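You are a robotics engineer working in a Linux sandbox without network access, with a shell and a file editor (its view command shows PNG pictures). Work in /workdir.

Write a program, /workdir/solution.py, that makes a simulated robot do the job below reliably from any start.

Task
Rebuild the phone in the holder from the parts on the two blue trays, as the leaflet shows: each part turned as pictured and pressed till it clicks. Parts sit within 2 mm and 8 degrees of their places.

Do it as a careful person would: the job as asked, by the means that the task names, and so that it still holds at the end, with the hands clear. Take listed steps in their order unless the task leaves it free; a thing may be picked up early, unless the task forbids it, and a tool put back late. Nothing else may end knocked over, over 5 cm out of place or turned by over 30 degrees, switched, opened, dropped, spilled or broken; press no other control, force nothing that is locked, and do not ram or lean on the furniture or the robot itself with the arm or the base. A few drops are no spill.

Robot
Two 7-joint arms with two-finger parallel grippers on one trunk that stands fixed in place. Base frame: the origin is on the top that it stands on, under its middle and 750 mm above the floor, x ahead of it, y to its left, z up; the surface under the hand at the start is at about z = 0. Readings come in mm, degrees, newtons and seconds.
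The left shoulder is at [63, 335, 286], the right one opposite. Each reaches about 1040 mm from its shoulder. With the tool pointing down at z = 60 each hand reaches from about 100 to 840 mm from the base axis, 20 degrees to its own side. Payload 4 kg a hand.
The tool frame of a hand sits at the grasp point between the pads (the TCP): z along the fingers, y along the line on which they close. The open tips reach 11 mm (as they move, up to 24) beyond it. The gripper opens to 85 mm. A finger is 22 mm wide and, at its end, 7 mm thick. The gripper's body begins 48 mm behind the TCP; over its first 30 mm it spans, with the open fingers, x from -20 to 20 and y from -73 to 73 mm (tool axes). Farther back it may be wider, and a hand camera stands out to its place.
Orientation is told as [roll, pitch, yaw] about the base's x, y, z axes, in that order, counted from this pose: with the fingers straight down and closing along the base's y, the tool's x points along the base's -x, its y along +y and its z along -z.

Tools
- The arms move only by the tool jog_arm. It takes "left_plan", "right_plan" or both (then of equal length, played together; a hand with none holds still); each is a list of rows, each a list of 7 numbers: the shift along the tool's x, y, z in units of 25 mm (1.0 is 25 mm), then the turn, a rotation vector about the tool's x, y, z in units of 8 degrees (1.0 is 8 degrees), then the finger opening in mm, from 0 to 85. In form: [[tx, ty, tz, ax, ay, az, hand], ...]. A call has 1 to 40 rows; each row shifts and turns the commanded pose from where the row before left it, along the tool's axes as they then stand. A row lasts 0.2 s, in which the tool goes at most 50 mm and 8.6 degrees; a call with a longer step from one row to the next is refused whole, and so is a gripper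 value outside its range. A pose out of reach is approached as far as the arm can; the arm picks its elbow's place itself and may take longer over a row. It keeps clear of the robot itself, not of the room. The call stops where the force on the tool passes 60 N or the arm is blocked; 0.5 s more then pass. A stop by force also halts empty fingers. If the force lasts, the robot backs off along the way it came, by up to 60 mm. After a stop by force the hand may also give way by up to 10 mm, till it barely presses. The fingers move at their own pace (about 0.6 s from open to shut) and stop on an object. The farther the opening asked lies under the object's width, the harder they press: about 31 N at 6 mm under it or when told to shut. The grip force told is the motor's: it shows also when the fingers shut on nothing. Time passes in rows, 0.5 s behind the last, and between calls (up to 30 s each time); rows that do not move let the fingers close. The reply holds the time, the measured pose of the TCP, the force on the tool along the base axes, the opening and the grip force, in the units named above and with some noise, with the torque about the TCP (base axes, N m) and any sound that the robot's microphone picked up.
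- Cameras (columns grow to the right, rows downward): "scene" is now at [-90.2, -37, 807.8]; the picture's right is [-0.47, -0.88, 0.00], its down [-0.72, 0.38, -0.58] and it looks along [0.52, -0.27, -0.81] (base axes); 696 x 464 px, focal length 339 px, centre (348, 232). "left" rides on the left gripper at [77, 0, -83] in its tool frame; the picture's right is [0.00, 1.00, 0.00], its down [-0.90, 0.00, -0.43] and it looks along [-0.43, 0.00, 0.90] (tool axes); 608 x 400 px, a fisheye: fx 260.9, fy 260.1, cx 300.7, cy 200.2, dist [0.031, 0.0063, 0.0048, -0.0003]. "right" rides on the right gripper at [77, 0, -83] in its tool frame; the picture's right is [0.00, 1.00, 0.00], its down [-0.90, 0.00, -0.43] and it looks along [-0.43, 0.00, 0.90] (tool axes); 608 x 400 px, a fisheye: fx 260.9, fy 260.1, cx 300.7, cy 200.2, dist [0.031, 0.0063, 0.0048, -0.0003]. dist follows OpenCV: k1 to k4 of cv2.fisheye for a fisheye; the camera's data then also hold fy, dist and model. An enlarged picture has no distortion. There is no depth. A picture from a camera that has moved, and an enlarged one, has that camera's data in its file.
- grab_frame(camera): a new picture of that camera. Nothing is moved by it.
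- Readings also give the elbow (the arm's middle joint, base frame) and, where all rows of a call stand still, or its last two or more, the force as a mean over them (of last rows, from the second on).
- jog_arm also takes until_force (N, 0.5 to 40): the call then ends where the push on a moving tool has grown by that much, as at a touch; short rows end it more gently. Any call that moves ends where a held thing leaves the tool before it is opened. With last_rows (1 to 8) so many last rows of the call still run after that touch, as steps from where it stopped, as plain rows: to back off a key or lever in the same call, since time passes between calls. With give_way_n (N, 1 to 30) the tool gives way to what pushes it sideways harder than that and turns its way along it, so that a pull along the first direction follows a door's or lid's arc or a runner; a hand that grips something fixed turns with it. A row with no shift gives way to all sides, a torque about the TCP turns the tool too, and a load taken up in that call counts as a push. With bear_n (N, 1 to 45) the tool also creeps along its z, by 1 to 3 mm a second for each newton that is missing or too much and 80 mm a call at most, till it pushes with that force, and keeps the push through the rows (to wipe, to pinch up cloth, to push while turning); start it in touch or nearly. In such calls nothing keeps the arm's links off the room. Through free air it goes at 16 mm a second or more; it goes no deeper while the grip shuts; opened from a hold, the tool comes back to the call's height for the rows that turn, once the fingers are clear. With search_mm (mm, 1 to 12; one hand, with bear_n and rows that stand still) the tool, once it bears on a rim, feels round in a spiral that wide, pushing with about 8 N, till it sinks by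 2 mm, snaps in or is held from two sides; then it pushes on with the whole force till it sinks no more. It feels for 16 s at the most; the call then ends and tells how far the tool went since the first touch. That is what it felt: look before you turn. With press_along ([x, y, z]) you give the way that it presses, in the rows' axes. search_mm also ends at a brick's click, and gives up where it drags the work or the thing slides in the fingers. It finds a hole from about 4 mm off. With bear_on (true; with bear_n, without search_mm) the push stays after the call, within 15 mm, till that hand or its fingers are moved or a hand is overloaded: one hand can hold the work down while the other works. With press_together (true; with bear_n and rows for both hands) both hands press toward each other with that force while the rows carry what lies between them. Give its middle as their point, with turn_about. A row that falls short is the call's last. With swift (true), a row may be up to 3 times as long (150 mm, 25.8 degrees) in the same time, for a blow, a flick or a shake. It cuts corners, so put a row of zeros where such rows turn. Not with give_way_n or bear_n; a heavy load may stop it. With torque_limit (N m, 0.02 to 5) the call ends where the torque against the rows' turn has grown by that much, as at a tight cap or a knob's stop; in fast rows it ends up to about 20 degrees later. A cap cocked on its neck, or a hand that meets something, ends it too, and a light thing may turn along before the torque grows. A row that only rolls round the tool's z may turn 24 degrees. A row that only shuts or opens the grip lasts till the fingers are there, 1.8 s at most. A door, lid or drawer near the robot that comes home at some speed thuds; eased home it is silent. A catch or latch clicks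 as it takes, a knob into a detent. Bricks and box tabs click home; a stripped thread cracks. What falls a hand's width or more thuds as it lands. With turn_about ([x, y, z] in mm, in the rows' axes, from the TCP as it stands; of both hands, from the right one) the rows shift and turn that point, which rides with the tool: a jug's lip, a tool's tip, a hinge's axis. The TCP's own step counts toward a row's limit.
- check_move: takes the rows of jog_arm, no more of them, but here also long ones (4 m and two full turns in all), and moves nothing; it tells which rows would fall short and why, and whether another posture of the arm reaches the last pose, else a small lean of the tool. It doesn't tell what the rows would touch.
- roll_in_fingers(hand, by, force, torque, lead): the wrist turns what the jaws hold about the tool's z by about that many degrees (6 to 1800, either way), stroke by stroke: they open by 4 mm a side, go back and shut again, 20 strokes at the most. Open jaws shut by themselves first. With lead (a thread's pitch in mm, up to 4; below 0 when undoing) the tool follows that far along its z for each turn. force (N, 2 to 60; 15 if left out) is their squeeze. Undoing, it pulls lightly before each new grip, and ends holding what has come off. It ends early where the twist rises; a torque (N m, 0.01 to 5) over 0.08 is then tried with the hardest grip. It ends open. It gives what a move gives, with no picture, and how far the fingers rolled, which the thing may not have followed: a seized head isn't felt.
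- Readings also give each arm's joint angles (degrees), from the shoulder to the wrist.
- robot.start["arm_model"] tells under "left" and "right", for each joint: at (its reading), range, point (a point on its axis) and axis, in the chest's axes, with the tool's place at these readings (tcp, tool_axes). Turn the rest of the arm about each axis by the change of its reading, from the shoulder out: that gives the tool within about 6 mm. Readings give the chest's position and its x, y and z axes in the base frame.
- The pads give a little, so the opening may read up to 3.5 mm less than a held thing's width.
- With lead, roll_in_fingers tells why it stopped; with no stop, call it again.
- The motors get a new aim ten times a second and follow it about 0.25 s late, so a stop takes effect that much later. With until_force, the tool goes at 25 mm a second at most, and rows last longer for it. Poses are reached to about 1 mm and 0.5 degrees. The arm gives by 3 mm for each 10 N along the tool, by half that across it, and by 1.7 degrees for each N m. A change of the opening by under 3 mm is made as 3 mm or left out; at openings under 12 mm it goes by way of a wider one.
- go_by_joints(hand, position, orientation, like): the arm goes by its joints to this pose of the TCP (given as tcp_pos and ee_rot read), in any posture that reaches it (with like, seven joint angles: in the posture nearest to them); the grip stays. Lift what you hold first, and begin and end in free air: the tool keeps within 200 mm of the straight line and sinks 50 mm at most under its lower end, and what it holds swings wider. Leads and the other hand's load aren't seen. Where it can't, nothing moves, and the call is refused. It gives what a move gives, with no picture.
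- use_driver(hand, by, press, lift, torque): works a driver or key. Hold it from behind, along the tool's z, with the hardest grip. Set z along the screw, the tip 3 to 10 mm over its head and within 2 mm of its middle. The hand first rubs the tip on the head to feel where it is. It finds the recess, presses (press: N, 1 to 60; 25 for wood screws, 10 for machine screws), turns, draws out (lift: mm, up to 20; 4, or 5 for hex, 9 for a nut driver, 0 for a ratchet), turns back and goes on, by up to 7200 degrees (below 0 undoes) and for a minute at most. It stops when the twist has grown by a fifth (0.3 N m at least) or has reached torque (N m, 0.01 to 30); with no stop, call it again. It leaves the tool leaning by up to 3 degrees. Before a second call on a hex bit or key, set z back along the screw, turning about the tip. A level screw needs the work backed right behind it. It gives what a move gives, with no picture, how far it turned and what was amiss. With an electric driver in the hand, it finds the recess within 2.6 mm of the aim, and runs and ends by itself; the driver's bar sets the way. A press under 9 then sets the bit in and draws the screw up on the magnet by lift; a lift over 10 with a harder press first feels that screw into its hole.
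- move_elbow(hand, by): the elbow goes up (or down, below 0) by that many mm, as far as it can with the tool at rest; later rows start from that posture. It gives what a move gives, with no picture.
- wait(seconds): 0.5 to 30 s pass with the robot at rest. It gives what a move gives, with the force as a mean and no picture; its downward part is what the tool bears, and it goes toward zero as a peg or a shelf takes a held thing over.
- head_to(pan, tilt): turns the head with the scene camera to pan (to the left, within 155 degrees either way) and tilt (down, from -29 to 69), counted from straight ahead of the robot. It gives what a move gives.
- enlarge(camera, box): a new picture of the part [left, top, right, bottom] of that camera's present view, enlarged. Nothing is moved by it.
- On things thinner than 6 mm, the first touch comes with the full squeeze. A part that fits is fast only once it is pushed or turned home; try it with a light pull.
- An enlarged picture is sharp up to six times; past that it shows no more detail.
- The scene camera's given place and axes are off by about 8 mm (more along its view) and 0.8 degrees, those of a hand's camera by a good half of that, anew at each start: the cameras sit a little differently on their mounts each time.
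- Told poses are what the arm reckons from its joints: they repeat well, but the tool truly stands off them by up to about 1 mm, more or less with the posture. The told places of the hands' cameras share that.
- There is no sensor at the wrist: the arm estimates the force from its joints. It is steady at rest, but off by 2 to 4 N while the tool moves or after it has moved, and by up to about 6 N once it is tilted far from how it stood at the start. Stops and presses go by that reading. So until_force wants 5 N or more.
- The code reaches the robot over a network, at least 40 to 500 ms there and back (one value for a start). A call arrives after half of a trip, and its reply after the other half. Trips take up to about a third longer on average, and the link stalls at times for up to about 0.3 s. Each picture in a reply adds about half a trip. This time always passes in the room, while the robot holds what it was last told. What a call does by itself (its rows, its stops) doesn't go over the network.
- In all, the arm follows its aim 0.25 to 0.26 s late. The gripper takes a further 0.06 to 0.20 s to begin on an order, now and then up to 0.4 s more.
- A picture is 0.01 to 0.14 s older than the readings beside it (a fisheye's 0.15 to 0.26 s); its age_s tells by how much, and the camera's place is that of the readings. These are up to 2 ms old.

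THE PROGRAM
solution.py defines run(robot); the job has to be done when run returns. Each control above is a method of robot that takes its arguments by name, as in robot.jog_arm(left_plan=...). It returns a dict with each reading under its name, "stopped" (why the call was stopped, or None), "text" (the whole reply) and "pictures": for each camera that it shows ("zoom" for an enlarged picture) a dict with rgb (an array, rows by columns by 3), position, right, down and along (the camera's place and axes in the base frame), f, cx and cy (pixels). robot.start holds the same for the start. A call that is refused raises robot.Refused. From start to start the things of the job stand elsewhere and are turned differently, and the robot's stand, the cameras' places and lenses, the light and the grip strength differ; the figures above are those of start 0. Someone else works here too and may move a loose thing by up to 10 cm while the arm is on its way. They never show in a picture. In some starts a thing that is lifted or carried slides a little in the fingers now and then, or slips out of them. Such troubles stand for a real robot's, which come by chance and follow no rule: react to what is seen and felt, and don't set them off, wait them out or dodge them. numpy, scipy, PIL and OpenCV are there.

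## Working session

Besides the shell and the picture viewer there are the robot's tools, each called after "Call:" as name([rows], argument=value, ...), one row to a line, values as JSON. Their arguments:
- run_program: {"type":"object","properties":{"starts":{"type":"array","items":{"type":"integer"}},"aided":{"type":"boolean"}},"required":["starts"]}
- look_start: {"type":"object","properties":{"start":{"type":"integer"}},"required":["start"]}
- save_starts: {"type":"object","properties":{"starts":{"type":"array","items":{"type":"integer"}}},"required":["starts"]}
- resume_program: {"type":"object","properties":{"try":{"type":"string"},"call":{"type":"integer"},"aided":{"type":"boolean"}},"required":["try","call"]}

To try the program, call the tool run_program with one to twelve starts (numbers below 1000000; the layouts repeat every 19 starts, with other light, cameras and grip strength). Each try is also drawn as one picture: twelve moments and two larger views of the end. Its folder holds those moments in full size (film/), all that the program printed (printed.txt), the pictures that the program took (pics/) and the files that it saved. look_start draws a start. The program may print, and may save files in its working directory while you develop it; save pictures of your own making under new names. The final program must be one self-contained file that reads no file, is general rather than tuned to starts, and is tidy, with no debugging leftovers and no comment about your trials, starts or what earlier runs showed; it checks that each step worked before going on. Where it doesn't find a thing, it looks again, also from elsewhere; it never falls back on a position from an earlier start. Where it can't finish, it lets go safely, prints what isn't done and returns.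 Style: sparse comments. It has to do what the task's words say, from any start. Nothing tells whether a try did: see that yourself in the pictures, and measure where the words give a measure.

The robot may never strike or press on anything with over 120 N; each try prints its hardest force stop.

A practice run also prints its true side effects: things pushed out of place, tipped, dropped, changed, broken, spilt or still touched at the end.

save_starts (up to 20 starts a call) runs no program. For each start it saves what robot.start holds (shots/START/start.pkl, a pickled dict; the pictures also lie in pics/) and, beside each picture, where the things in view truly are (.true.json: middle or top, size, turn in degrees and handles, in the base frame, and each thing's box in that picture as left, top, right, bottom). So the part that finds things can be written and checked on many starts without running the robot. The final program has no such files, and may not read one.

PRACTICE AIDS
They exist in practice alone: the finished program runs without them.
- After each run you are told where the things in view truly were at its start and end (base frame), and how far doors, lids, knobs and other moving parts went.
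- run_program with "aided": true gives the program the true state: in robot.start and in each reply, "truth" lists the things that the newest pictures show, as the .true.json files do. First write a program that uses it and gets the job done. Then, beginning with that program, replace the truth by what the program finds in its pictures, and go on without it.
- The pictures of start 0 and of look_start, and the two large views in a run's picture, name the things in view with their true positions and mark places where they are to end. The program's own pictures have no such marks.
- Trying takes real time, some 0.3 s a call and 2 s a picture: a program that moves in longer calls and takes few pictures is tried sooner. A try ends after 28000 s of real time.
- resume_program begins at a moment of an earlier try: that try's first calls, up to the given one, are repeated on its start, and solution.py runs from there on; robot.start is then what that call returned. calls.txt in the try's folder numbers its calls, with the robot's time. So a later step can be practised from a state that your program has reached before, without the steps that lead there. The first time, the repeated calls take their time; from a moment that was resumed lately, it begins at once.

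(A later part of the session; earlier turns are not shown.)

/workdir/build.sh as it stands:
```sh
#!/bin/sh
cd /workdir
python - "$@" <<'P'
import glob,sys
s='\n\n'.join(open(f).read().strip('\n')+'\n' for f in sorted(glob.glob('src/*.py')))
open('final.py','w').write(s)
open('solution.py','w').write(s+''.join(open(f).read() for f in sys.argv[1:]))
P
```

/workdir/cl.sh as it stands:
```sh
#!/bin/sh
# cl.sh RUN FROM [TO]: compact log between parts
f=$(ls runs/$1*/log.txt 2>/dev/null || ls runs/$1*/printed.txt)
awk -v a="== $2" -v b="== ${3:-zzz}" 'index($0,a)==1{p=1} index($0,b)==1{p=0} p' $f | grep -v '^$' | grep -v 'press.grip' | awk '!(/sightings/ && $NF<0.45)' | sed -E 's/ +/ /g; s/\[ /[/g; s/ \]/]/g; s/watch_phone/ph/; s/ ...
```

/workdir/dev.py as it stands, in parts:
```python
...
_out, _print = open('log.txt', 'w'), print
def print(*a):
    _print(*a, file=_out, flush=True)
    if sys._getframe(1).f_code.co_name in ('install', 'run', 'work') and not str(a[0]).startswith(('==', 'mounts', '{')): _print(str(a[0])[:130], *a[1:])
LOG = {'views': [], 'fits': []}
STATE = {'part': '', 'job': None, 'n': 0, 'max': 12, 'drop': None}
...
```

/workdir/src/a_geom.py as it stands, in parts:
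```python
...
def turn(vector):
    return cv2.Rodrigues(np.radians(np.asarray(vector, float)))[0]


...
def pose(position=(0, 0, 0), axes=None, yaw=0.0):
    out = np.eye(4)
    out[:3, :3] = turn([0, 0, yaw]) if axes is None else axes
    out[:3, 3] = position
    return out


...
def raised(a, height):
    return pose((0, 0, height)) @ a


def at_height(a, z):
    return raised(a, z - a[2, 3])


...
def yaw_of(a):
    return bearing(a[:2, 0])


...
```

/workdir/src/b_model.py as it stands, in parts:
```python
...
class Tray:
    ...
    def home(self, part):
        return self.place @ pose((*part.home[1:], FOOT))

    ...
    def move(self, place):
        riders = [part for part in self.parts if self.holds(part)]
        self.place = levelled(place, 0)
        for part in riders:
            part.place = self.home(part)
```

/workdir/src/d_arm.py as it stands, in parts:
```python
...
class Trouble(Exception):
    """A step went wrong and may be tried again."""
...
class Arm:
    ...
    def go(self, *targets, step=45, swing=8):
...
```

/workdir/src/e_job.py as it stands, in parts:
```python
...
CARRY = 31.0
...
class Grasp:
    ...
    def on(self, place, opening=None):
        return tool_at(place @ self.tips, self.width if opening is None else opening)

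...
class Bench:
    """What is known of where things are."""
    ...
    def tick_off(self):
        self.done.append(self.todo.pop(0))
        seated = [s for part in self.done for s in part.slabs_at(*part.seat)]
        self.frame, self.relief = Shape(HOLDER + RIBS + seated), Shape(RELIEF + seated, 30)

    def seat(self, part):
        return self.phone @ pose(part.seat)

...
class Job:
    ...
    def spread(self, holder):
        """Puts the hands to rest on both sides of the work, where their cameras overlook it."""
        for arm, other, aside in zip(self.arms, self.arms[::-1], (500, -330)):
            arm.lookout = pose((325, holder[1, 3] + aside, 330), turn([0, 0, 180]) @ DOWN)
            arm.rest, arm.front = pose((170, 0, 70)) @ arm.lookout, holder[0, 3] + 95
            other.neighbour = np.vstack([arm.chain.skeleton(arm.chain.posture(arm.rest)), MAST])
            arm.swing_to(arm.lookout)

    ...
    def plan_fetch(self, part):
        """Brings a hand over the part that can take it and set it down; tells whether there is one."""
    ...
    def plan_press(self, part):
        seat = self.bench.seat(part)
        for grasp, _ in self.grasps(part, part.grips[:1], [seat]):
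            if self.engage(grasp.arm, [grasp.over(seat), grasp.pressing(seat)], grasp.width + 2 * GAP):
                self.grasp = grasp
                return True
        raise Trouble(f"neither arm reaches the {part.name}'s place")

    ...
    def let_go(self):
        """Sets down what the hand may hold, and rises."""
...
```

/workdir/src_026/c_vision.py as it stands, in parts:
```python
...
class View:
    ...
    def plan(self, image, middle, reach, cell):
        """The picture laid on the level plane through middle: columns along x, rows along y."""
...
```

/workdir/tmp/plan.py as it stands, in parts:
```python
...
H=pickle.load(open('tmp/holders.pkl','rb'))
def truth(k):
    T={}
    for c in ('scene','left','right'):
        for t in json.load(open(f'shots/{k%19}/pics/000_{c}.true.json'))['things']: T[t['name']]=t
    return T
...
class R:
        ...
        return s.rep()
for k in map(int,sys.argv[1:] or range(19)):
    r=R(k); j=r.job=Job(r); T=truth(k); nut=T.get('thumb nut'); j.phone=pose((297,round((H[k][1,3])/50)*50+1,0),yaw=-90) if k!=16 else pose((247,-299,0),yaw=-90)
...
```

```bash
cd /workdir && python - <<'E'
s=open('tmp/plan.py').read()
head=s[:s.index('for k in map(int')]
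head=head.replace("T=a.aim\n","T=a.sent\n")
tail='''
def setup(k):
    r=R(k); b=Bench(); j=r.job=Job(r,b); T=truth(k); b.phone=pose((297,round((H[k][1,3])/50)*50+1,0),yaw=-90) if k!=16 else pose((247,-299,0),yaw=-90)
    j.spread(b.phone)
    for tray in b.trays:
        A=np.array([p.home[1:] for p in tray.parts],float); B=np.array([T[p.name]['centre'][:2] for p in tray.parts],float)
        yaw=np.median([T[p.name]['yaw'] for p in tray.parts if p.period==360]); Rr=turn([0,0,yaw])[:2,:2]
        tray.move(pose((*(B-A@Rr.T).mean(0),0),yaw=yaw))
    return r,j,b
if __name__=='__main__':
  for k in map(int,sys.argv[1:] or range(19)):
    r,j,b=setup(k); out=[]; t0=time.time()
    while b.todo:
        p=b.todo[0]; n=r.swings
        try:
            if not j.plan_fetch(p): raise Trouble('no fetch')
            g=j.grasp; g.arm.go(g.on(p.place),g.on(at_height(p.place,CARRY)),g.on(at_height(b.seat(p),CARRY)),g.on(b.seat(p)),g.on(raised(b.seat(p),15))); p.place=b.seat(p); m=r.swings; j.plan_press(p); g2=j.grasp
            out.append(f"{g.arm.side[0]}{round(yaw_of(g.tips))}{'/%d'%g.lean if g.lean else ''}{'*'*(m-n)}"+('' if g2.arm is g.arm and np.allclose(g2.tips,g.tips) else f'>{g2.arm.side[0]}{g2.lean}')+'+'*(r.swings-m))
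        except Trouble as e: out.append('FAIL:'+p.name+str(e)[-12:])
        b.tick_off()
    print(k,b.phone[:2,3],' '.join(out),f'gap {r.gap:.0f} mast {r.mast:.0f} wall {r.ey-b.phone[1,3]+545:.0f} t {time.time()-t0:.0f}',flush=True)
'''
open('tmp/plan.py','w').write(head+tail)
E
./build.sh dev.py; (python tmp/plan.py 0 1 2 3 4 5 6 7 8 > tmp/p1.txt 2>&1 & python tmp/plan.py 9 10 11 12 13 14 15 16 17 18 > tmp/p2.txt 2>&1; wait); cat tmp/p1.txt tmp/p2.txt
```

```text
0 [ 297. -349.] r0 r0 r0 r90/-9>r0 r90 l90* l0/2 l-90 l-90 r90/-4*>l0 r90>l0+ l90 r0/-12>r0 r90/-2 gap 120 mast 150 wall 175 t 5
1 [297. 101.] r180 r180 r180/4>r0 r-90 r-90 r-90 r0 r90* r90 r90 l90 r90 r90 l90 gap 123 mast 153 wall 100 t 3
2 [297.  51.] r0 r0 r0 r90 r90 r90 r0 r-90* r90/-9*>r0 r90 r90 r90 r90 l90* gap 106 mast 119 wall 152 t 4
3 [ 297. -349.] r180 r180 r180 r90 r90 l90 l180/-2 l-90* l-90 r90/-4*>l0 r90>l0 l90 r-90/-4*>r0+ r90/-2 gap 106 mast 103 wall 120 t 4
4 [ 297. -349.] r180 r180 r180 r90/-6>r0 r90 l90 l180/-2 l-90* l-90 r90/-4*>l0 r90>l0 l90 r0/-9>r0 r90/-2 gap 124 mast 108 wall 175 t 5
5 [297.  51.] r180 r180 r180 r90 r90 r90 r180 r90 r90 r90 r90 r90 r90 r90 gap 132 mast 117 wall 152 t 3
6 [297. -49.] l0 l0 r0 r90 r90 r90 r0 r-90* r-90 r-90 r-90/2*>r0 r-90 r-90 l90* gap 150 mast 119 wall 172 t 3
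7 [297. -49.] l180 l180 l180 l-90* l-90/4>l0 l-90 l0 r90 r90 r90 l90* l90 l90 l90 gap 118 mast 103 wall 172 t 4
8 [297.  51.] l180 l180 l180 l-90* r90* r90 r180 r-90 r-90 r-90* l90* r90 r90 l90* gap 118 mast 159 wall 157 t 4
9 [297. -49.] r0 r0 r0 r90 r90 r90 r0 r-90* r-90 r-90/2>r0 l90* l90 l90 r90/-15>r0 gap 122 mast 114 wall 163 t 4
10 [ 297. -349.] r180 l180/-9>r0 r180 r90 r90 l90 l180/-2 l-90* l-90 r90/-4*>l0 r90>l0 l90 r90/-12*>r0 r90/-2 gap 100 mast 94 wall 162 t 6
11 [297. -49.] r0 r0 r0 r90 r90 r90 r0 r-90* r-90 r-90/2>r0 l90* l90 l90 l90/-2>l0 gap 128 mast 164 wall 175 t 4
12 [297.   1.] r180 r180 r180 r90 r90 r90 r180 r-90 r90* r90 r90 r90 r90 r90 gap 107 mast 111 wall 175 t 5
13 [297. -49.] l0 l0 l0/-2>l0 l-90 r90* r90 r0 r-90* r-90 r90* l90 l90 l90 r90/-2>r0 gap 127 mast 120 wall 172 t 6
14 [ 297. -349.] r180 r180 r180 r90/-2>r0 r90 l90 l180/-2 l-90* l-90 r90/-4*>l0 r90>l0 l90 r0/-9>r0 r90/-2+ gap 105 mast 104 wall 175 t 8
15 [ 297. -349.] r0 r0 r0 r90/-9>r0 r90 l90* l0/2 l-90 l-90 r90/-4*>l0 r90>l0+ l90 r0/-9*>r0 r90/-2 gap 120 mast 152 wall 170 t 6
16 [ 247. -299.] r0>r2 r0/-4>l0 l180 r90/-6>l0 l90 l90>l-2 l0/6 l-90* l-90 r90/-15*>l0+ r90/-9>l0 l90 r90/-18*>l0 r90/-12>l0 gap 100 mast 122 wall 134 t 9
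17 [297. -49.] l0 l0 l0 l-90 l-90 l-90 l180 l90* r90 r90 l90 l90 l90 l90 gap 148 mast 127 wall 172 t 5
18 [297. -99.] l0 l0 l0 l-90 l-90 l-90 l180 l90* l90/-2>l0 l90 l90 l90 l90 r90 gap 156 mast 125 wall 170 t 5
```

Call:
run_program(starts=[41,43])

```text
start 41: the program ran to its end; ended at 607 s after 378 calls; force stops 0; side effects: none; picture: runs/031_start41/film.png
truly, at the start (base frame, mm): rear camera middle [360.0, -105.0, 16.0], turned -101.0 degrees; earpiece middle [349.0, -166.0, 15.0], turned -101.0 degrees; front camera middle [338.0, -225.0, 16.0], turned -101.0 degrees; main board middle [246.0, -501.0, 15.0], turned -60.0 degrees; shield can middle [305.0, -95.0, 14.0], turned -101.0 degrees; charging board middle [292.0, -155.0, 16.0], turned -101.0 degrees; loudspeaker middle [283.0, -215.0, 16.0], turned -101.0 degrees; sim reader middle [250.0, -84.0, 15.0], turned -101.0 degrees; vibration motor middle [239.0, -145.0, 15.0], turned -101.0 degrees; slim battery middle [290.0, -565.0, 16.0], turned -60.0 degrees; flex strip middle [212.0, -610.0, 15.0], turned -60.0 degrees; board cover middle [173.0, -543.0, 15.0], turned -60.0 degrees; port bracket middle [228.0, -204.0, 15.0], turned -101.0 degrees; teal back cover middle [292.0, -657.0, 16.0], turned -60.0 degrees; phone leaflet middle [543.0, -397.0, 133.0], turned -84.0 degrees; thumb nut middle [387.0, -4.0, 14.0], turned -90.0 degrees
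truly, at the end (base frame, mm): rear camera middle [351.0, -336.0, 20.0], turned -90.0 degrees; earpiece middle [351.0, -356.0, 19.0], turned -89.0 degrees; front camera middle [351.0, -369.0, 20.0], turned -90.0 degrees; main board middle [327.0, -350.0, 19.0], turned -90.0 degrees; shield can middle [332.0, -340.0, 21.0], turned -91.0 degrees; charging board middle [246.0, -340.0, 20.0], turned -90.0 degrees; loudspeaker middle [248.0, -366.0, 20.0], turned -90.0 degrees; sim reader middle [296.0, -328.0, 19.0], turned -90.0 degrees; vibration motor middle [267.0, -328.0, 19.0], turned -90.0 degrees; slim battery middle [284.0, -356.0, 20.0], turned -90.0 degrees; flex strip middle [283.0, -346.0, 21.0], turned -90.0 degrees; board cover middle [327.0, -350.0, 22.0], turned -90.0 degrees; port bracket middle [251.0, -340.0, 22.0], turned -91.0 degrees; teal back cover middle [298.0, -350.0, 22.0], turned -90.0 degrees; press leaflet middle [557.0, 280.0, 133.0], turned -90.0 degrees; yellow buffer middle [386.0, 50.0, 12.0], turned -90.0 degrees
The phone is rebuilt.
times [71, 102, 136, 168, 201, 242, 276, 324, 361, 419, 478, 512, 558, 600]

start 43: the program ran to its end; ended at 790 s after 445 calls; force stops 0; side effects: none; picture: runs/031_start43/film.png
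truly, at the start (base frame, mm): rear camera middle [336.0, 276.0, 16.0], turned -109.0 degrees; earpiece middle [315.0, 218.0, 15.0], turned -109.0 degrees; front camera middle [295.0, 161.0, 16.0], turned -109.0 degrees; main board middle [328.0, -80.0, 15.0], turned -89.0 degrees; shield can middle [283.0, 295.0, 14.0], turned -109.0 degrees; charging board middle [261.0, 237.0, 16.0], turned -109.0 degrees; loudspeaker middle [243.0, 179.0, 16.0], turned -109.0 degrees; sim reader middle [230.0, 313.0, 15.0], turned -109.0 degrees; vibration motor middle [210.0, 255.0, 15.0], turned -109.0 degrees; slim battery middle [335.0, -157.0, 16.0], turned -89.0 degrees; flex strip middle [245.0, -158.0, 15.0], turned -89.0 degrees; board cover middle [244.0, -81.0, 15.0], turned -89.0 degrees; port bracket middle [190.0, 198.0, 15.0], turned -109.0 degrees; teal back cover middle [291.0, -238.0, 16.0], turned -89.0 degrees; thumb nut middle [386.0, 396.0, 14.0], turned -90.0 degrees; phone leaflet middle [561.0, 50.0, 133.0], turned -94.0 degrees
truly, at the end (base frame, mm): rear camera middle [351.0, 64.0, 20.0], turned -90.0 degrees; earpiece middle [351.0, 44.0, 19.0], turned -89.0 degrees; front camera middle [351.0, 31.0, 20.0], turned -90.0 degrees; main board middle [326.0, 50.0, 19.0], turned -90.0 degrees; shield can middle [331.0, 60.0, 21.0], turned -89.0 degrees; charging board middle [246.0, 60.0, 20.0], turned -90.0 degrees; loudspeaker middle [248.0, 34.0, 20.0], turned -90.0 degrees; sim reader middle [295.0, 72.0, 19.0], turned -90.0 degrees; vibration motor middle [267.0, 72.0, 19.0], turned -90.0 degrees; slim battery middle [283.0, 44.0, 20.0], turned -90.0 degrees; flex strip middle [283.0, 54.0, 21.0], turned -90.0 degrees; board cover middle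 [326.0, 50.0, 22.0], turned -90.0 degrees; port bracket middle [250.0, 60.0, 22.0], turned -88.0 degrees; teal back cover middle [298.0, 50.0, 22.0], turned -90.0 degrees; press leaflet middle [556.0, 680.0, 133.0], turned -90.0 degrees; yellow buffer middle [386.0, 450.0, 12.0], turned -90.0 degrees
sim reader: the right arm was stopped (stopped in row 9 (right hand): the held thing left the tool; the commanded pose is now the 
slim battery: the right arm was stopped (stopped in row 7 (right hand): the held thing left the tool; the commanded pose is now th
The phone is rebuilt.
times [76, 113, 161, 207, 248, 289, 328, 368, 479, 604, 644, 687, 730, 780]
```

```bash
cd /workdir && ./cl.sh 031_start43 "sim reader" "flex strip"; grep -h OFF runs/031*/log.txt | awk '{print}' | tr '\n' ';' | cut -c1-2500
```

```text
== sim reader
 grasp ('right', 0, 0, 0, 180, True, 'sim reader') [78. 61. 8. 48. -8. 72. -91.] 0.1s
 v45 locate d [-0.03 0.35 -0.6 0.34 0.03 0.71] z 12.40 s0.70 n 404
377 r take.lower tips [230.37 313.32 5.04] F [0.1 -1. 1.7] w 18.9 0.0 STOP 
 v46 take d [-0.06 -0.47 0.22 -0.08 0.1 0.42] z 12.85 s0.83 n 404
383 r take.grip tips [229.49 313.36 13.] F [1.2 1. 0.4] w 12.0 16.3 
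387 r lay.go tips [275.01 199.24 32.31] F [2. 1. -0.7] w 8.8 0.2 STOP ['stopped in row 9 (right hand): the held thing left the tool']
sim reader: the right arm was stopped (stopped in row 9 (right hand): the held thing left the tool); trying again
389 r let_go.grip tips [275.1 199.1 32.02] F [1.9 1.2 -0.6] w 13.7 0.0 
 not located [275. 199.24 31.94] yaw -100.0 tilt 0.0
SEARCH
 v47 recognise at [268.98 217.05 4.9] yaw 124.4 tilt 0.4 s0.82
 v47 recognise at [262.89 185.63 -6.14] yaw 65.5 tilt 67.1 s0.25
 v47 recognise at [265.82 182.42 -1.07] yaw 75.0 tilt 67.4 s0.26
 v47 recognise at [263.89 187.37 -4.2] yaw 70.1 tilt 65.2 s0.26
 v47 watch_surroundings d [-0.3 0.69 -0.57 0.03 0.13 0.06] z -0.57 s0.52 n 263
 v47 watch_surroundings d [0. 0. 0. 0. 0. 0.] z 0.00 s0.00 n 0
 INSPECT [275. 199.24] True [268.98 217.05 5.4] yaw -55.6 tilt 0.0 9.1s
 grasp ('right', 1, 0, 0, 0, False, 'sim reader') [55. 53. -28. 72. 26. 61. 38.] 0.5s
414 r take.lower tips [268.82 216.87 4.94] F [-0.1 0.4 3.2] w 32.8 0.1 STOP 
 v49 take d [-1.01 -0.77 0.03 0.26 -0.45 0.13] z 4.99 s0.77 n 404
421 r take.grip tips [268.16 217.59 5.19] F [0.6 -0.7 0.4] w 26.0 18.2 
 v50 lay d [0.11 -0.1 1.35 -2.45 1.7 0.26] z 33.70 s0.77 n 305
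 v51 lay d [0.64 -0.06 1. -1.74 -5.85 0.62] z 20.45 s0.62 n 305
432 r lay.lower tips [230.11 313.64 11.79] F [-0.9 -1.7 2.] w 26.0 18.4 STOP 
433 r lay.grip tips [230.11 313.64 12.09] F [-0.7 -1.3 1.4] w 30.0 0.1 
 grasp ('right', 0, 0, 0, 180, True, 'sim reader') [76. 61. 3. 47. -3. 72. -93.] 0.1s
 v52 locate d [-0.09 -0.13 -0.1 0.38 -0.21 0.04] z 12.90 s0.70 n 404
445 r take.lower tips [231.26 313.71 4.74] F [0.4 0. 2.6] w 19.1 0.1 STOP 
 v53 take d [0.4 -0.45 0.21 -0.16 0.06 0.49] z 12.55 s0.80 n 404
452 r take.grip tips [229.96 313.01 12.5] F [1.8 0. 0.8] w 12.0 16.2 
 v54 lay d [-0.1 -0.21 0.64 -2.02 2.59 -0.08] z 32.98 s0.70 n 205
 v54 ph d [-0.3 0.46 0.54 0.49 0.57 0.12] z 0.02 s0.60 n 1408
 v55 lay d [-0.07 -0.24 0.63 -1.96 2.27 -0.09] z 24.57 s0.69 n 205
 v55 ph d [-0.12 0.24 0.03 0.47 0.51 0.02] z -0.49 s0.57 n 1404
465 r lay.lower tips [295.84 71.9 19.3] F [1.7 0.8 1.6] w 12.0 20.3 STOP 
467 r lay.grip tips [295.74 71.66 19.25] F [1.6 0.6 1.3] w 16.0 0.1 
 v56 locate d [-0.01 0.41 -0.19 0.35 0.07 0.42] z 17.90 s0.66 n 404
 v56 ph d [-0.17 0.27 0.35 0.38 0.33 0.06] z -0.16 s0.56 n 2205
 v56 locate d [-0.04 -0.48 -0.87 -1.01 0.4 -0.03] z 17.03 s0.67 n 404
 v56 locate d [0.08 -0.81 -0.9 -1.23 0.29 0.37] z 17.18 s0.67 n 404
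 OFF True [0.09 -0.26 0.38] level -0.51
478 r press.lower tips [296.34 72.46 20.26] F [0.2 -0.9 -0.7] w 0.0 24.6 STOP ['heard: snap']
== slim battery
 grasp ('right', 0, 3, 0, 180, True, 'slim battery') [28. 25. -4. 126. 3. 28. -35.] 0.1s
 v57 locate d [-0.73 0.66 0.1 -0.23 -0.24 0.74] z 13.10 s0.80 n 654
 v57 locate d [0.78 -0.69 0.23 -0.26 0.15 0.69] z 13.23 s0.62 n 654
488 r take.lower tips [338.62 -156.64 4.76] F [-1.3 -2.3 1.5] w 45.6 0.2 STOP 
 v58 take d [0.37 -0.63 -0.1 -0.85 0.22 -0.49] z 12.32 s0.73 n 654
493 r take.grip tips [337.76 -156.84 14.45] F [0. -0.4 1.5] w 39.9 17.2 
496 r lay.go tips [331.9 -73.88 32.26] F [0.8 -0.2 0.7] w 34.9 0.1 STOP ['stopped in row 7 (right hand): the held thing left the tool']
slim battery: the right arm was stopped (stopped in row 7 (right hand): the held thing left the tool); trying again
498 r let_go.grip tips [331.8 -73.84 32.62] F [0.6 -0.2 0.6] w 39.7 0.0 
 not located [328.95 -73.88 30.81] yaw -90.2 tilt 0.0
SEARCH
 v59 recognise at [332.3 -99.97 13.22] yaw -88.4 tilt 23.0 s0.79
 v59 recognise at [329.49 -100.66 12.39] yaw 89.4 tilt 28.9 s0.31
 v59 recognise at [354.54 -55.39 -3.9] yaw -89.6 tilt 10.7 s0.33
 v59 recognise at [354.2 -54.12 -6.21] yaw 91.2 tilt 6.3 s0.24
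 v59 recognise at [317.21 -59.73 4.63] yaw 3.0 tilt 14.5 s0.36
 v59 recognise at [317.84 -61.78 6.11] yaw -174.9 tilt 16.2 s0.26
 v59 recognise at [345.06 -58.59 3.41] yaw -0.1 tilt 15.0 s0.29
 v59 recognise at [344.74 -60.32 2.47] yaw -179.5 tilt 16.2 s0.18
 v59 watch_surroundings d [0. 0. 0. 0. 0. 0.] z 0.00 s0.00 n 0
 v59 watch_surroundings d [0.31 0.59 -0.64 -0.32 0.28 -0.04] z -0.64 s0.72 n 649
 INSPECT [328.95 -73.88] True [332.3 -99.97 12.98] yaw -88.4 tilt 23.0 10.7s
 grasp ('right', 1, 0, 12, 180, False, 'slim battery') [37. 25. 9. 130. -35. 23. -86.] 0.7s
524 r take.lower tips [332.77 -105.76 6.98] F [-1. 0.3 1.7] w 57.1 0.3 STOP 
 v61 take d [0.31 -0.73 0.73 -0.11 1.5 -0.01] z 12.69 s0.85 n 654
528 r take.grip tips [331.53 -105.29 12.99] F [-0.6 0.5 -1.] w 50.0 20.6 
 v62 lay d [-0.83 0.24 0.43 0.64 -1.76 -0.31] z 32.52 s0.70 n 501
 v63 lay d [0.15 0.13 1.06 0.05 1.9 0.13] z 20.66 s0.75 n 502
539 r lay.lower tips [335.22 -161.26 14.37] F [-1.2 0.4 3.2] w 50.0 20.5 STOP 
540 r lay.grip tips [335.22 -161.11 15.11] F [-1.4 0.7 0.8] w 54.0 0.1 
 grasp ('right', 0, 3, 0, 0, True, 'slim battery') [31. 25. -1. 127. 0. 28. 148.] 0.1s
 v64 locate d [0.15 -1.36 1.08 -0.7 0.61 0.67] z 14.08 s0.74 n 654
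 v64 locate d [-0.14 1.23 0.82 0.35 -0.13 0.38] z 13.82 s0.66 n 654
566 r take.lower tips [337.42 -155. 4.53] F [0.6 -0.1 3.] w 46.0 0.5 STOP 
 v65 take d [0.6 0.3 0.25 0.46 -0.32 -0.52] z 12.36 s0.72 n 654
574 r take.grip tips [338.02 -156.06 14.05] F [0.8 -0.7 1.3] w 39.9 20.5 
 v66 lay d [-0.1 -0.49 1.5 -0.15 -0.68 0.51] z 32.82 s0.76 n 554
 v66 ph d [0.1 -0.29 0.39 -0.24 -0.25 0.02] z -0.15 s0.63 n 2213
 v67 lay d [-0.15 -0.45 1.51 -0. -0.54 0.55] z 24.54 s0.79 n 559
 v67 ph d [0.06 -0.13 0.16 -0.15 -0.2 -0.] z -0.39 s0.62 n 2405
587 r lay.lower tips [286.24 43.8 20.45] F [1.2 -0.2 2.4] w 39.9 20.6 STOP 
589 r lay.grip tips [286.24 43.9 20.91] F [1.1 0.4 1.2] w 43.3 0.1 
 v68 locate d [-0.16 -2.1 1.55 -0.8 0.31 -0.15] z 19.61 s0.70 n 654
 v68 locate d [0.24 1.75 0.92 -0.04 -0.11 -0.36] z 18.97 s0.57 n 654
 v68 ph d [0.06 -0.25 0.37 -0.26 -0.11 0.03] z -0.17 s0.64 n 3067
 v68 locate d [0.24 -0.95 1.79 -1.39 0.21 0.12] z 21.41 s0.71 n 654
 v68 locate d [-0.45 -0.42 1.57 -0.85 0.38 -0.24] z 19.62 s0.72 n 654
 OFF True [-0.45 0.25 -0.24] level -0.55
600 r press.lower tips [283.24 44.84 23.16] F [0.2 -1.5 1.] w 0.0 24.7 STOP 
603 r press.lower tips [283.1 44.5 22.16] F [0.7 -0.8 1.2] w 0.0 24.9 STOP ['heard: snap']
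  OFF True [ 0.1  -0.05  0.51] level -0.25;  OFF True [0.05 0.59 0.46] level -0.25;  OFF True [-0.12 -0.46  0.29] level -0.24;  OFF True [-0.34 -0.33  0.03] level -0.28;  OFF True [-0.13  0.09 -0.39] level -0.27;  OFF True [0.1  0.03 0.03] level 0.54;  OFF True [-0.2  -0.04 -0.15] level 0.47;  OFF True [ 0.26 -0.03 -0.05] level 0.41;  OFF True [-0.04  0.09  0.17] level 0.39;  OFF True [-0.29  0.33  0.34] level 0.39;  OFF True [-0.43 -0.72  0.06] level 0.39;  OFF True [-0.09  0.38 -1.2 ] level 0.39;  OFF True [ 0.07 -0.23 -0.48] level -0.41;  OFF True [-0.12  0.2   0.02] level -0.41;  OFF True [-0.33  0.37  0.74] level -0.45;  OFF True [ 0.21 -0.38 -0.42] level -0.54;  OFF True [-0.29  0.19  0.33] level -0.53;  OFF True [ 0.01 -0.25  0.57] level -0.59;  OFF True [ 0.18 -0.18  0.9 ] level -0.58;  OFF True [ 0.25 -0.35  0.19] level -0.53;  OFF True [-0.18  0.03 -0.26] level -0.51;  OFF True [-0.19  0.08 -0.08] level -0.51;  OFF True [ 0.09 -0.26  0.38] level -0.51;  OFF True [-0.45  0.25 -0.24] level -0.55;  OFF True [ 0.17 -0.06  0.3 ] level -0.57;  OFF True [0.18 0.52 1.43] level -0.56;  OFF True [ 0.24  0.26 -0.02] level -0.57;  OFF True [-0.37  0.27 -0.09] level -0.58;
```

View /workdir/runs/031_start43/film.png

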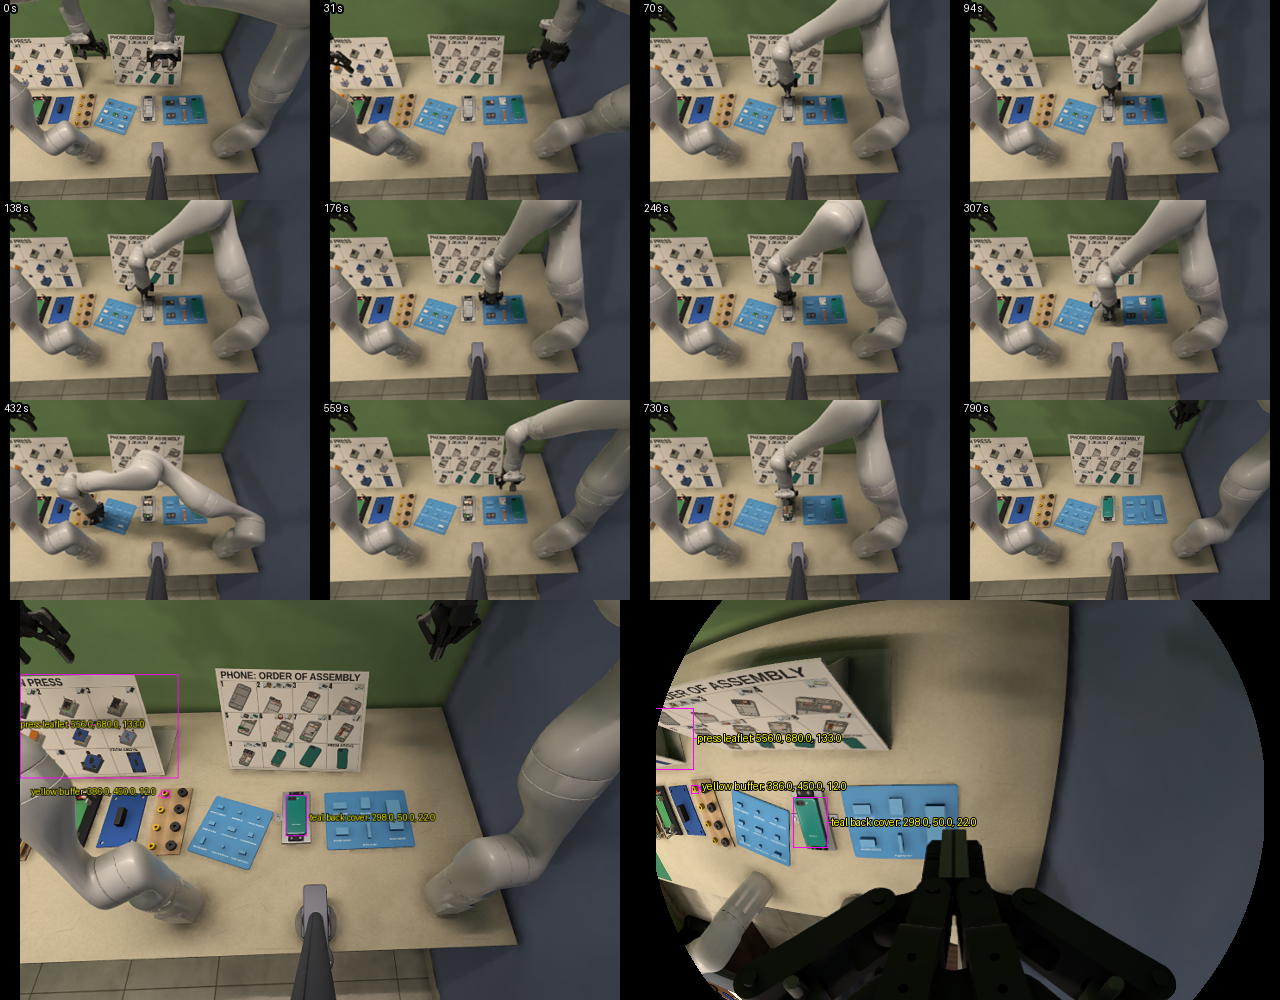

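```bash
cd /workdir && cp -r src src_031
cat > exp.py <<'E'
_job_install = Job.install
def _install_or_skip(self, part):
    try: _job_install(self, part)
    except Lost as e: print('LOST', e); _print('LOST', e); self.let_go()
    except SystemError as e: print('STOP', part.name); _print('STOP', part.name); self.let_go()
Job.install = _install_or_skip
_run0 = _run
def _run(robot):
    rng = np.random.default_rng(int(abs(robot.start['left_tcp_pos'][0] * 10 + robot.start['pictures']['scene']['rgb'][::7, ::7].sum())))
    STATE['drops'] = lambda part: rng.uniform(0.1, 0.98); STATE['max'] = 6
    _run0(robot)
E
sed -i "s/_print(str(a\[0\])\[:130\], \*a\[1:\])/_print(str(a[0]).replace('arm was stopped ', '')[:70], *a[1:])/; s/not str(a\[0\]).startswith(('==', 'mounts', '{'))/not str(a[0]).startswith(('==', 'mounts', '{')) and 'on purpose' not in str(a[0])/" dev.py; ./build.sh dev.py exp.py
```

```text
(no output)
```

Call:
run_program(starts=[7,13], aided=true)

```text
start 7: the program ran to its end; ended at 4051 s after 1671 calls; force stops 0; side effects: none; picture: runs/032_start7/film.png
truly, at the start (base frame, mm): rear camera middle [291.0, 177.0, 16.0], turned -106.0 degrees; earpiece middle [274.0, 118.0, 15.0], turned -106.0 degrees; front camera middle [258.0, 60.0, 16.0], turned -106.0 degrees; main board middle [344.0, -226.0, 15.0], turned -106.0 degrees; shield can middle [237.0, 192.0, 14.0], turned -106.0 degrees; charging board middle [218.0, 133.0, 16.0], turned -106.0 degrees; loudspeaker middle [204.0, 75.0, 16.0], turned -106.0 degrees; sim reader middle [183.0, 207.0, 15.0], turned -106.0 degrees; vibration motor middle [166.0, 148.0, 15.0], turned -106.0 degrees; slim battery middle [328.0, -301.0, 16.0], turned -106.0 degrees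; flex strip middle [242.0, -276.0, 15.0], turned -106.0 degrees; board cover middle [264.0, -202.0, 15.0], turned -106.0 degrees; port bracket middle [150.0, 90.0, 15.0], turned -106.0 degrees; teal back cover middle [263.0, -366.0, 16.0], turned -106.0 degrees; phone leaflet middle [573.0, -52.0, 133.0], turned -91.0 degrees; thumb nut middle [386.0, 296.0, 14.0], turned -90.0 degrees
truly, at the end (base frame, mm): rear camera middle [351.0, -36.0, 20.0], turned -90.0 degrees; earpiece middle [351.0, -56.0, 19.0], turned -89.0 degrees; front camera middle [351.0, -69.0, 20.0], turned -179.0 degrees; main board middle [340.0, -106.0, 9.0], turned -90.0 degrees; shield can middle [297.0, -137.0, 7.0], turned 65.0 degrees; charging board middle [246.0, -40.0, 20.0], turned -91.0 degrees; loudspeaker middle [248.0, -66.0, 20.0], turned -89.0 degrees; sim reader middle [296.0, -28.0, 19.0], turned -89.0 degrees; vibration motor middle [267.0, -28.0, 19.0], turned -109.0 degrees; slim battery middle [294.0, -121.0, 7.0], turned -99.0 degrees; flex strip middle [277.0, -151.0, 4.0], turned 79.0 degrees; board cover middle [326.0, -51.0, 19.0], turned -90.0 degrees; port bracket middle [243.0, -24.0, 19.0], turned -95.0 degrees; teal back cover middle [302.0, -184.0, 14.0], turned -97.0 degrees; press leaflet middle [556.0, 580.0, 133.0], turned -90.0 degrees; yellow buffer middle [386.0, 350.0, 12.0], turned -90.0 degrees
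front camera: the fingers missed the front camera; trying again
LOST the main board isn't to be found
LOST the shield can lies where the fingers can't get at it
LOST the slim battery isn't to be found
STOP flex strip
port bracket: the port bracket isn't between the fingers; trying again
LOST the port bracket lies where the fingers can't get at it
board cover: the fingers missed the board cover; trying again
board cover: the fingers missed the board cover; trying again
board cover: the left arm fell short of its aim; trying again
LOST the board cover didn't click into its place
teal back cover: the fingers don't get down beside the teal back cover
LOST the teal back cover isn't to be found
The phone is rebuilt.
times [96, 410, 486, 1533, 1665, 1738, 1824]

start 13: the program ran to its end; ended at 4333 s after 1876 calls; force stops 0; side effects: none; picture: runs/032_start13/film.png
truly, at the start (base frame, mm): rear camera middle [243.0, 179.0, 16.0], turned -66.0 degrees; earpiece middle [267.0, 122.0, 15.0], turned -66.0 degrees; front camera middle [291.0, 67.0, 16.0], turned -66.0 degrees; main board middle [286.0, -211.0, 15.0], turned -72.0 degrees; shield can middle [191.0, 157.0, 14.0], turned -66.0 degrees; charging board middle [214.0, 99.0, 16.0], turned -66.0 degrees; loudspeaker middle [240.0, 45.0, 16.0], turned -66.0 degrees; sim reader middle [140.0, 134.0, 15.0], turned -66.0 degrees; vibration motor middle [165.0, 77.0, 15.0], turned -66.0 degrees; slim battery middle [316.0, -283.0, 16.0], turned -72.0 degrees; flex strip middle [230.0, -311.0, 15.0], turned -72.0 degrees; board cover middle [206.0, -237.0, 15.0], turned -72.0 degrees; port bracket middle [189.0, 22.0, 15.0], turned -66.0 degrees; teal back cover middle [299.0, -373.0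, 16.0], turned -72.0 degrees; phone leaflet middle [562.0, -73.0, 133.0], turned -88.0 degrees; small blue kitting tray middle [214.0, 99.0, 8.0], turned -66.0 degrees
truly, at the end (base frame, mm): rear camera middle [351.0, -36.0, 20.0], turned -90.0 degrees; earpiece middle [351.0, -56.0, 19.0], turned -90.0 degrees; front camera middle [351.0, -69.0, 20.0], turned -89.0 degrees; main board middle [324.0, -120.0, 5.0], turned -92.0 degrees; shield can middle [244.0, 107.0, 6.0], turned -71.0 degrees; charging board middle [246.0, -40.0, 20.0], turned -89.0 degrees; loudspeaker middle [245.0, -9.0, 14.0], turned -82.0 degrees; sim reader middle [296.0, -28.0, 19.0], turned -88.0 degrees; vibration motor middle [267.0, -28.0, 19.0], turned -81.0 degrees; slim battery middle [304.0, -104.0, 11.0], turned -92.0 degrees; flex strip middle [272.0, -147.0, 2.0], turned -77.0 degrees; board cover middle [326.0, -51.0, 19.0], turned -90.0 degrees; port bracket middle [231.0, -23.0, 18.0], turned -87.0 degrees; teal back cover middle [298.0, -50.0, 25.0], turned -90.0 degrees; press leaflet middle [556.0, 580.0, 133.0], turned -90.0 degrees; yellow buffer middle [386.0, 350.0, 12.0], turned -90.0 degrees
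main board: the fingers missed the main board; trying again
LOST the main board isn't to be found
shield can: the shield can isn't between the fingers; trying again
LOST the shield can lies where the fingers can't get at it
LOST the loudspeaker isn't to be found
slim battery: the fingers missed the slim battery; trying again
LOST the slim battery isn't to be found
STOP flex strip
LOST the port bracket lies where the fingers can't get at it
board cover: the left arm fell short of its aim; trying again
board cover: the left (stopped in row 2 (left hand): the held thing le
LOST the board cover didn't click into its place
LOST the teal back cover didn't click into its place
The phone is rebuilt.
times [114, 185, 349, 1275, 1982, 2044]
```

```bash
cd /workdir && cat > cl.sh <<'E'
#!/bin/sh
# cl.sh RUN FROM [TO]: compact log between parts
f=$(ls runs/$1*/log.txt 2>/dev/null || ls runs/$1*/printed.txt)
awk -v a="== $2" -v b="== ${3:-zzz}" 'index($0,a)==1{p=1} index($0,b)==1{p=0} p' $f | grep -v '^$' | grep -v 'press.grip' | grep -v 'n 0$' | awk '!(/recognise/ && $NF<0.40)' | sed -E 's/ +/ /g; s/\[ /[/g; s/ \]/]/g; s/watch_phone/ph/; s/watch_surroundings/sur/; s/recognise at/rec/; s/ share / s/; s/; the commanded pose is now the measured one//g; s/ F \[[^]]*\]//' | cut -c1-140
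E
./cl.sh 032_start7 "front camera" "rear camera" | head -50;  ./cl.sh 032_start7 "main board" "shield" | head -40; ./cl.sh 032_start13 "main board" "shield" | head -50
```

```text
== front camera
 grasp ('right', 1, 4, 0, 0, True, 'front camera') [47. 36. -24. 106. 21. 41. -8.] 0.1s
 v9 locate d [-0.06 0.03 -0.12 0.03 0. -0.52] z 12.88 s0.78 n 160
105 r take.lower tips [257.81 56.44 4.78] w 16.9 0.1 STOP 
 v10 take d [0.85 0.21 0.13 -0. -0.03 0.06] z 12.51 s0.80 n 160
115 r take.grip tips [256.96 55.17 14.1] w 9.9 17.9 
DROPPED at [286.18 25.52 32.04]
front camera: the right arm was stopped (dropped on purpose); trying again
122 r let_go.grip tips [286.18 25.52 32.] w 11.7 0.1 
 not located [287.13 30.12 30.24] yaw -101.5 tilt 0.0
SEARCH
 v11 rec [271.53 49.35 4.75] yaw 76.3 tilt 1.6 s0.79
 v11 rec [299.78 -2.56 10.37] yaw 22.8 tilt 61.5 s0.51
 v11 rec [297.02 -8.15 0.97] yaw 27.4 tilt 59.6 s0.46
 v11 rec [298.24 -1.09 13.4] yaw 29.3 tilt 57.5 s0.80
 v11 sur d [-0.32 0.03 -0.63 -0.06 0.14 0.04] z -0.63 s0.81 n 163
 v11 ph d [0.29 -0. -0.46 -0.02 -0. -0.01] z -1.04 s0.89 n 200
 INSPECT [287.13 30.12] True [298.24 -1.09 13.4] yaw -150.7 tilt 57.5 9.4s
 truth [271.0, 49.0, 8.0] -104.0 0
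 grasp False [32. 37. -28. 107. 25. 42. 15.] 1.1s
146 r slide.lower tips [298.44 -17.4 19.26] w 0.0 22.6 STOP 
147 r free.slide tips [298.44 -17.5 19.26] w 0.0 22.4 
151 r free.slide tips [280.14 13.4 17.06] w 0.0 22.3 
 FREED to [283.84 23.85 13.4] yaw -150.7 tilt 57.5
 not located [283.84 23.85 13.4] yaw -150.7 tilt 57.5
SEARCH
 v13 rec [301.25 -3.85 8.38] yaw 27.7 tilt 58.9 s0.81
 v13 rec [271.45 48.84 4.2] yaw 76.1 tilt 6.6 s0.66
 v13 rec [300.73 -4.83 6.71] yaw 28.6 tilt 58.3 s0.81
 v13 rec [297.44 -1.93 11.73] yaw 23.6 tilt 59.7 s0.81
 v13 sur d [-0.31 -0.04 -1.08 -0.13 0.05 -0.14] z -1.08 s0.83 n 159
 v13 ph d [-1.73 0.78 3.09 0.02 -0.1 -0.04] z 2.51 s0.77 n 496
 INSPECT [283.84 23.85] True [300.73 -4.83 6.71] yaw -151.4 tilt 58.3 7.5s
 truth [271.0, 49.0, 8.0] -104.0 0
172 r slide.lower tips [300.7 -20.8 18.96] w 0.0 24.9 STOP 
173 r free.slide tips [300.5 -21.12 18.96] w 0.0 24.4 
177 r free.slide tips [375.26 5.6 17.36] w 0.0 25.0 
 FREED to [360.87 17.06 6.71] yaw -151.4 tilt 58.3
 not located [360.87 17.06 6.71] yaw -151.4 tilt 58.3
SEARCH
 v15 rec [333.07 -1.46 2.13] yaw 20.0 tilt 62.4 s0.57
 v15 rec [327.31 -0.38 15.83] yaw 20.6 tilt 60.5 s0.63
 v15 rec [340.35 -8.41 -0.78] yaw 24.2 tilt 57.6 s0.40
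 v15 ph d [0.18 -0.15 0.21 -0.29 -0.44 -0.11] z -0.37 s0.58 n 586
 INSPECT [360.87 17.06] True [327.31 -0.38 15.83] yaw -159.4 tilt 60.5 9.3s
 truth [271.0, 49.0, 8.0] -104.0 0
201 r slide.lower tips [327.5 -17.08 19.06] w 0.0 25.2 STOP 
202 r free.slide tips [327.5 -17.08 19.06] w 0.0 25.1 
206 r free.slide tips [323. 5.72 16.96] w 0.0 25.3 
 FREED to [323.98 18.53 15.83] yaw -159.4 tilt 60.5
== main board
 grasp ('right', 0, 0, 0, 0, True, 'main board') [-5. 28. -32. 130. 30. 29. 112.] 0.1s
 v44 locate d [-0.09 0.07 -0.19 -0.32 -0.01 -1.33] z 12.81 s0.75 n 914
 v44 locate d [0.05 -0.03 0.02 0.66 -0.24 -1.29] z 13.02 s0.45 n 914
496 r take.lower tips [344.27 -225.29 4.72] w 59.3 0.3 STOP 
 v45 take d [-0.11 -0.09 0.75 -0.27 0.12 0.02] z 13.00 s0.75 n 914
502 r take.grip tips [345.18 -226.06 11.18] w 52.0 17.7 
DROPPED at [327.96 -49.74 29.07]
main board: the right arm was stopped (dropped on purpose); trying again
511 r let_go.grip tips [327.96 -49.74 30.03] w 53.3 0.2 
 OFF False [0.07 0.1 0.01] level -0.5
SEARCH
 v46 rec [332.57 -63.67 17.16] yaw -89.1 tilt 9.4 s0.46
 INSPECT [327.24 -49.74] False 9.6s
 truth [331.0, -62.0, 23.0] -88.0 6
 v48 find_trays at [219.54 132.57 -0.39] yaw -105.5 tilt 0.4 s0.77
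 v49 find_trays at [282.9 -290.9 -0.05] yaw -106.5 tilt 0.3 s0.82
 INSPECT [345.95 -226.17] False 10.8s
 truth [331.0, -62.0, 23.0] -88.0 6
 INSPECT [329.87 -51.4] False 10.5s
 truth [331.0, -62.0, 23.0] -88.0 6
 INSPECT [240.63 -43.14] False 10.3s
 truth [331.0, -62.0, 23.0] -88.0 6
 INSPECT [376.14 -59.6] False 10.1s
 truth [331.0, -62.0, 23.0] -88.0 6
 INSPECT [219.14 -43.14] False 10.3s
 truth [331.0, -62.0, 23.0] -88.0 6
 INSPECT [387.24 -49.74] False 9.6s
 truth [331.0, -62.0, 23.0] -88.0 6
 INSPECT [357.24 -101.7] False 10.5s
 truth [331.0, -62.0, 23.0] -88.0 6
 INSPECT [297.24 -101.7] False 10.7s
 truth [331.0, -62.0, 23.0] -88.0 6
 INSPECT [267.24 -49.74] False 10.3s
 truth [331.0, -62.0, 23.0] -88.0 6
 INSPECT [297.24 2.22] False 10.5s
 truth [331.0, -62.0, 23.0] -88.0 6
 INSPECT [357.24 2.22] False 10.8s
 truth [331.0, -62.0, 23.0] -88.0 6
 INSPECT [442.24 -49.74] False 10.0s
== main board
 grasp ('right', 0, 0, 0, 180, True, 'main board') [20. 21. -8. 139. 8. 20. -17.] 0.1s
 v35 locate d [-1.03 -0.04 0.07 0.32 -0.28 -1.96] z 13.07 s0.78 n 914
 v35 locate d [1.01 0.03 0.26 -0.8 0.27 -2.12] z 13.26 s0.48 n 914
360 r take.lower tips [287.3 -211.4 4.61] w 59.7 0.9 STOP 
 v36 take d [-0.19 -0.15 1.03 0.23 -0.16 -0.06] z 13.08 s0.78 n 914
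365 r take.grip tips [286.69 -211.57 10.56] w 51.9 17.4 
DROPPED at [324.67 -92.24 28.87]
main board: the right arm was stopped (dropped on purpose); trying again
372 r let_go.grip tips [324.67 -92.24 29.69] w 53.1 0.0 
 not located [324.03 -92.28 31.05] yaw -85.9 tilt 0.0
SEARCH
 INSPECT [324.03 -92.28] False 8.9s
 truth [321.0, -120.0, 4.0] -88.0 8
 v39 find_trays at [215.35 98.42 -1.16] yaw -66.4 tilt 0.3 s0.76
 v40 find_trays at [272.68 -301.82 0.01] yaw -72.1 tilt 0.5 s0.82
 INSPECT [288.12 -212.79] False 10.7s
 truth [321.0, -120.0, 4.0] -88.0 8
 v43 rec [321.4 -119.77 2.61] yaw -87.7 tilt 8.9 s0.66
 v43 rec [321.46 -119.74 2.87] yaw 92.2 tilt 8.0 s0.45
 v43 sur d [-1.21 -0.27 -0.1 0.17 0.19 0.21] z -0.10 s0.72 n 255
 INSPECT [322.79 -124.15] True [321.4 -119.77 2.81] yaw -87.7 tilt 8.9 11.1s
 truth [321.0, -120.0, 4.0] -88.0 8
 grasp False [29. 23. -2. 130. 2. 26. -3.] 10.4s
453 r slide.lower tips [340.46 -122.2 4.26] w 0.0 22.1 STOP 
454 r free.slide tips [340.36 -122.2 3.76] w 0.0 22.0 
457 r free.slide tips [370.96 -147.76 2.06] w 0.0 22.0 
 FREED to [345.91 -140.34 2.81] yaw -87.7 tilt 8.9
 not located [345.91 -140.34 2.81] yaw -87.7 tilt 8.9
SEARCH
 v45 rec [321.25 -120.84 1.43] yaw -87.0 tilt 9.1 s0.68
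 v45 sur d [0.27 -0.73 -0.91 0.24 0.19 -0.18] z -0.91 s0.71 n 275
 INSPECT [345.91 -140.34] True [321.25 -120.84 3.41] yaw -87.0 tilt 9.1 10.7s
 truth [321.0, -120.0, 4.0] -88.0 8
 grasp ('right', 1, 20, -18, 180, False, 'main board') [28. 28. 14. 127. -42. 38. -68.] 3.7s
486 r take.lower tips [322.04 -133.3 7.04] w 39.1 0.1 STOP 
 v47 take d [-0.64 -0.11 -0.9 0.57 0.73 -0.5] z 2.27 s0.68 n 914
494 r take.grip tips [321.46 -134.4 6.38] w 28.1 0.0 STOP ['stopped in row 2 (right hand): the held thing left the tool']
main board: the fingers missed the main board; trying again
496 r let_go.grip tips [321.66 -134.51 6.85] w 32.8 0.1 
 not located [321.14 -121.5 3.41] yaw -87.5 tilt 9.1
SEARCH
 INSPECT [321.14 -121.5] False 10.1s
 truth [319.0, -120.0, 4.0] -93.0 9
 v50 find_trays at [215.45 98.27 -1.18] yaw -66.4 tilt 0.3 s0.75
 v51 find_trays at [272.45 -301.85 -0.21] yaw -72.1 tilt 0.5 s0.82
 INSPECT [287.83 -212.81] False 10.4s
 truth [319.0, -120.0, 4.0] -93.0 9
 v54 rec [320.13 -120.98 -0.09] yaw -92.3 tilt 1.8 s0.43
 v54 rec [320.19 -120.31 2.53] yaw 87.1 tilt 9.0 s0.44
```

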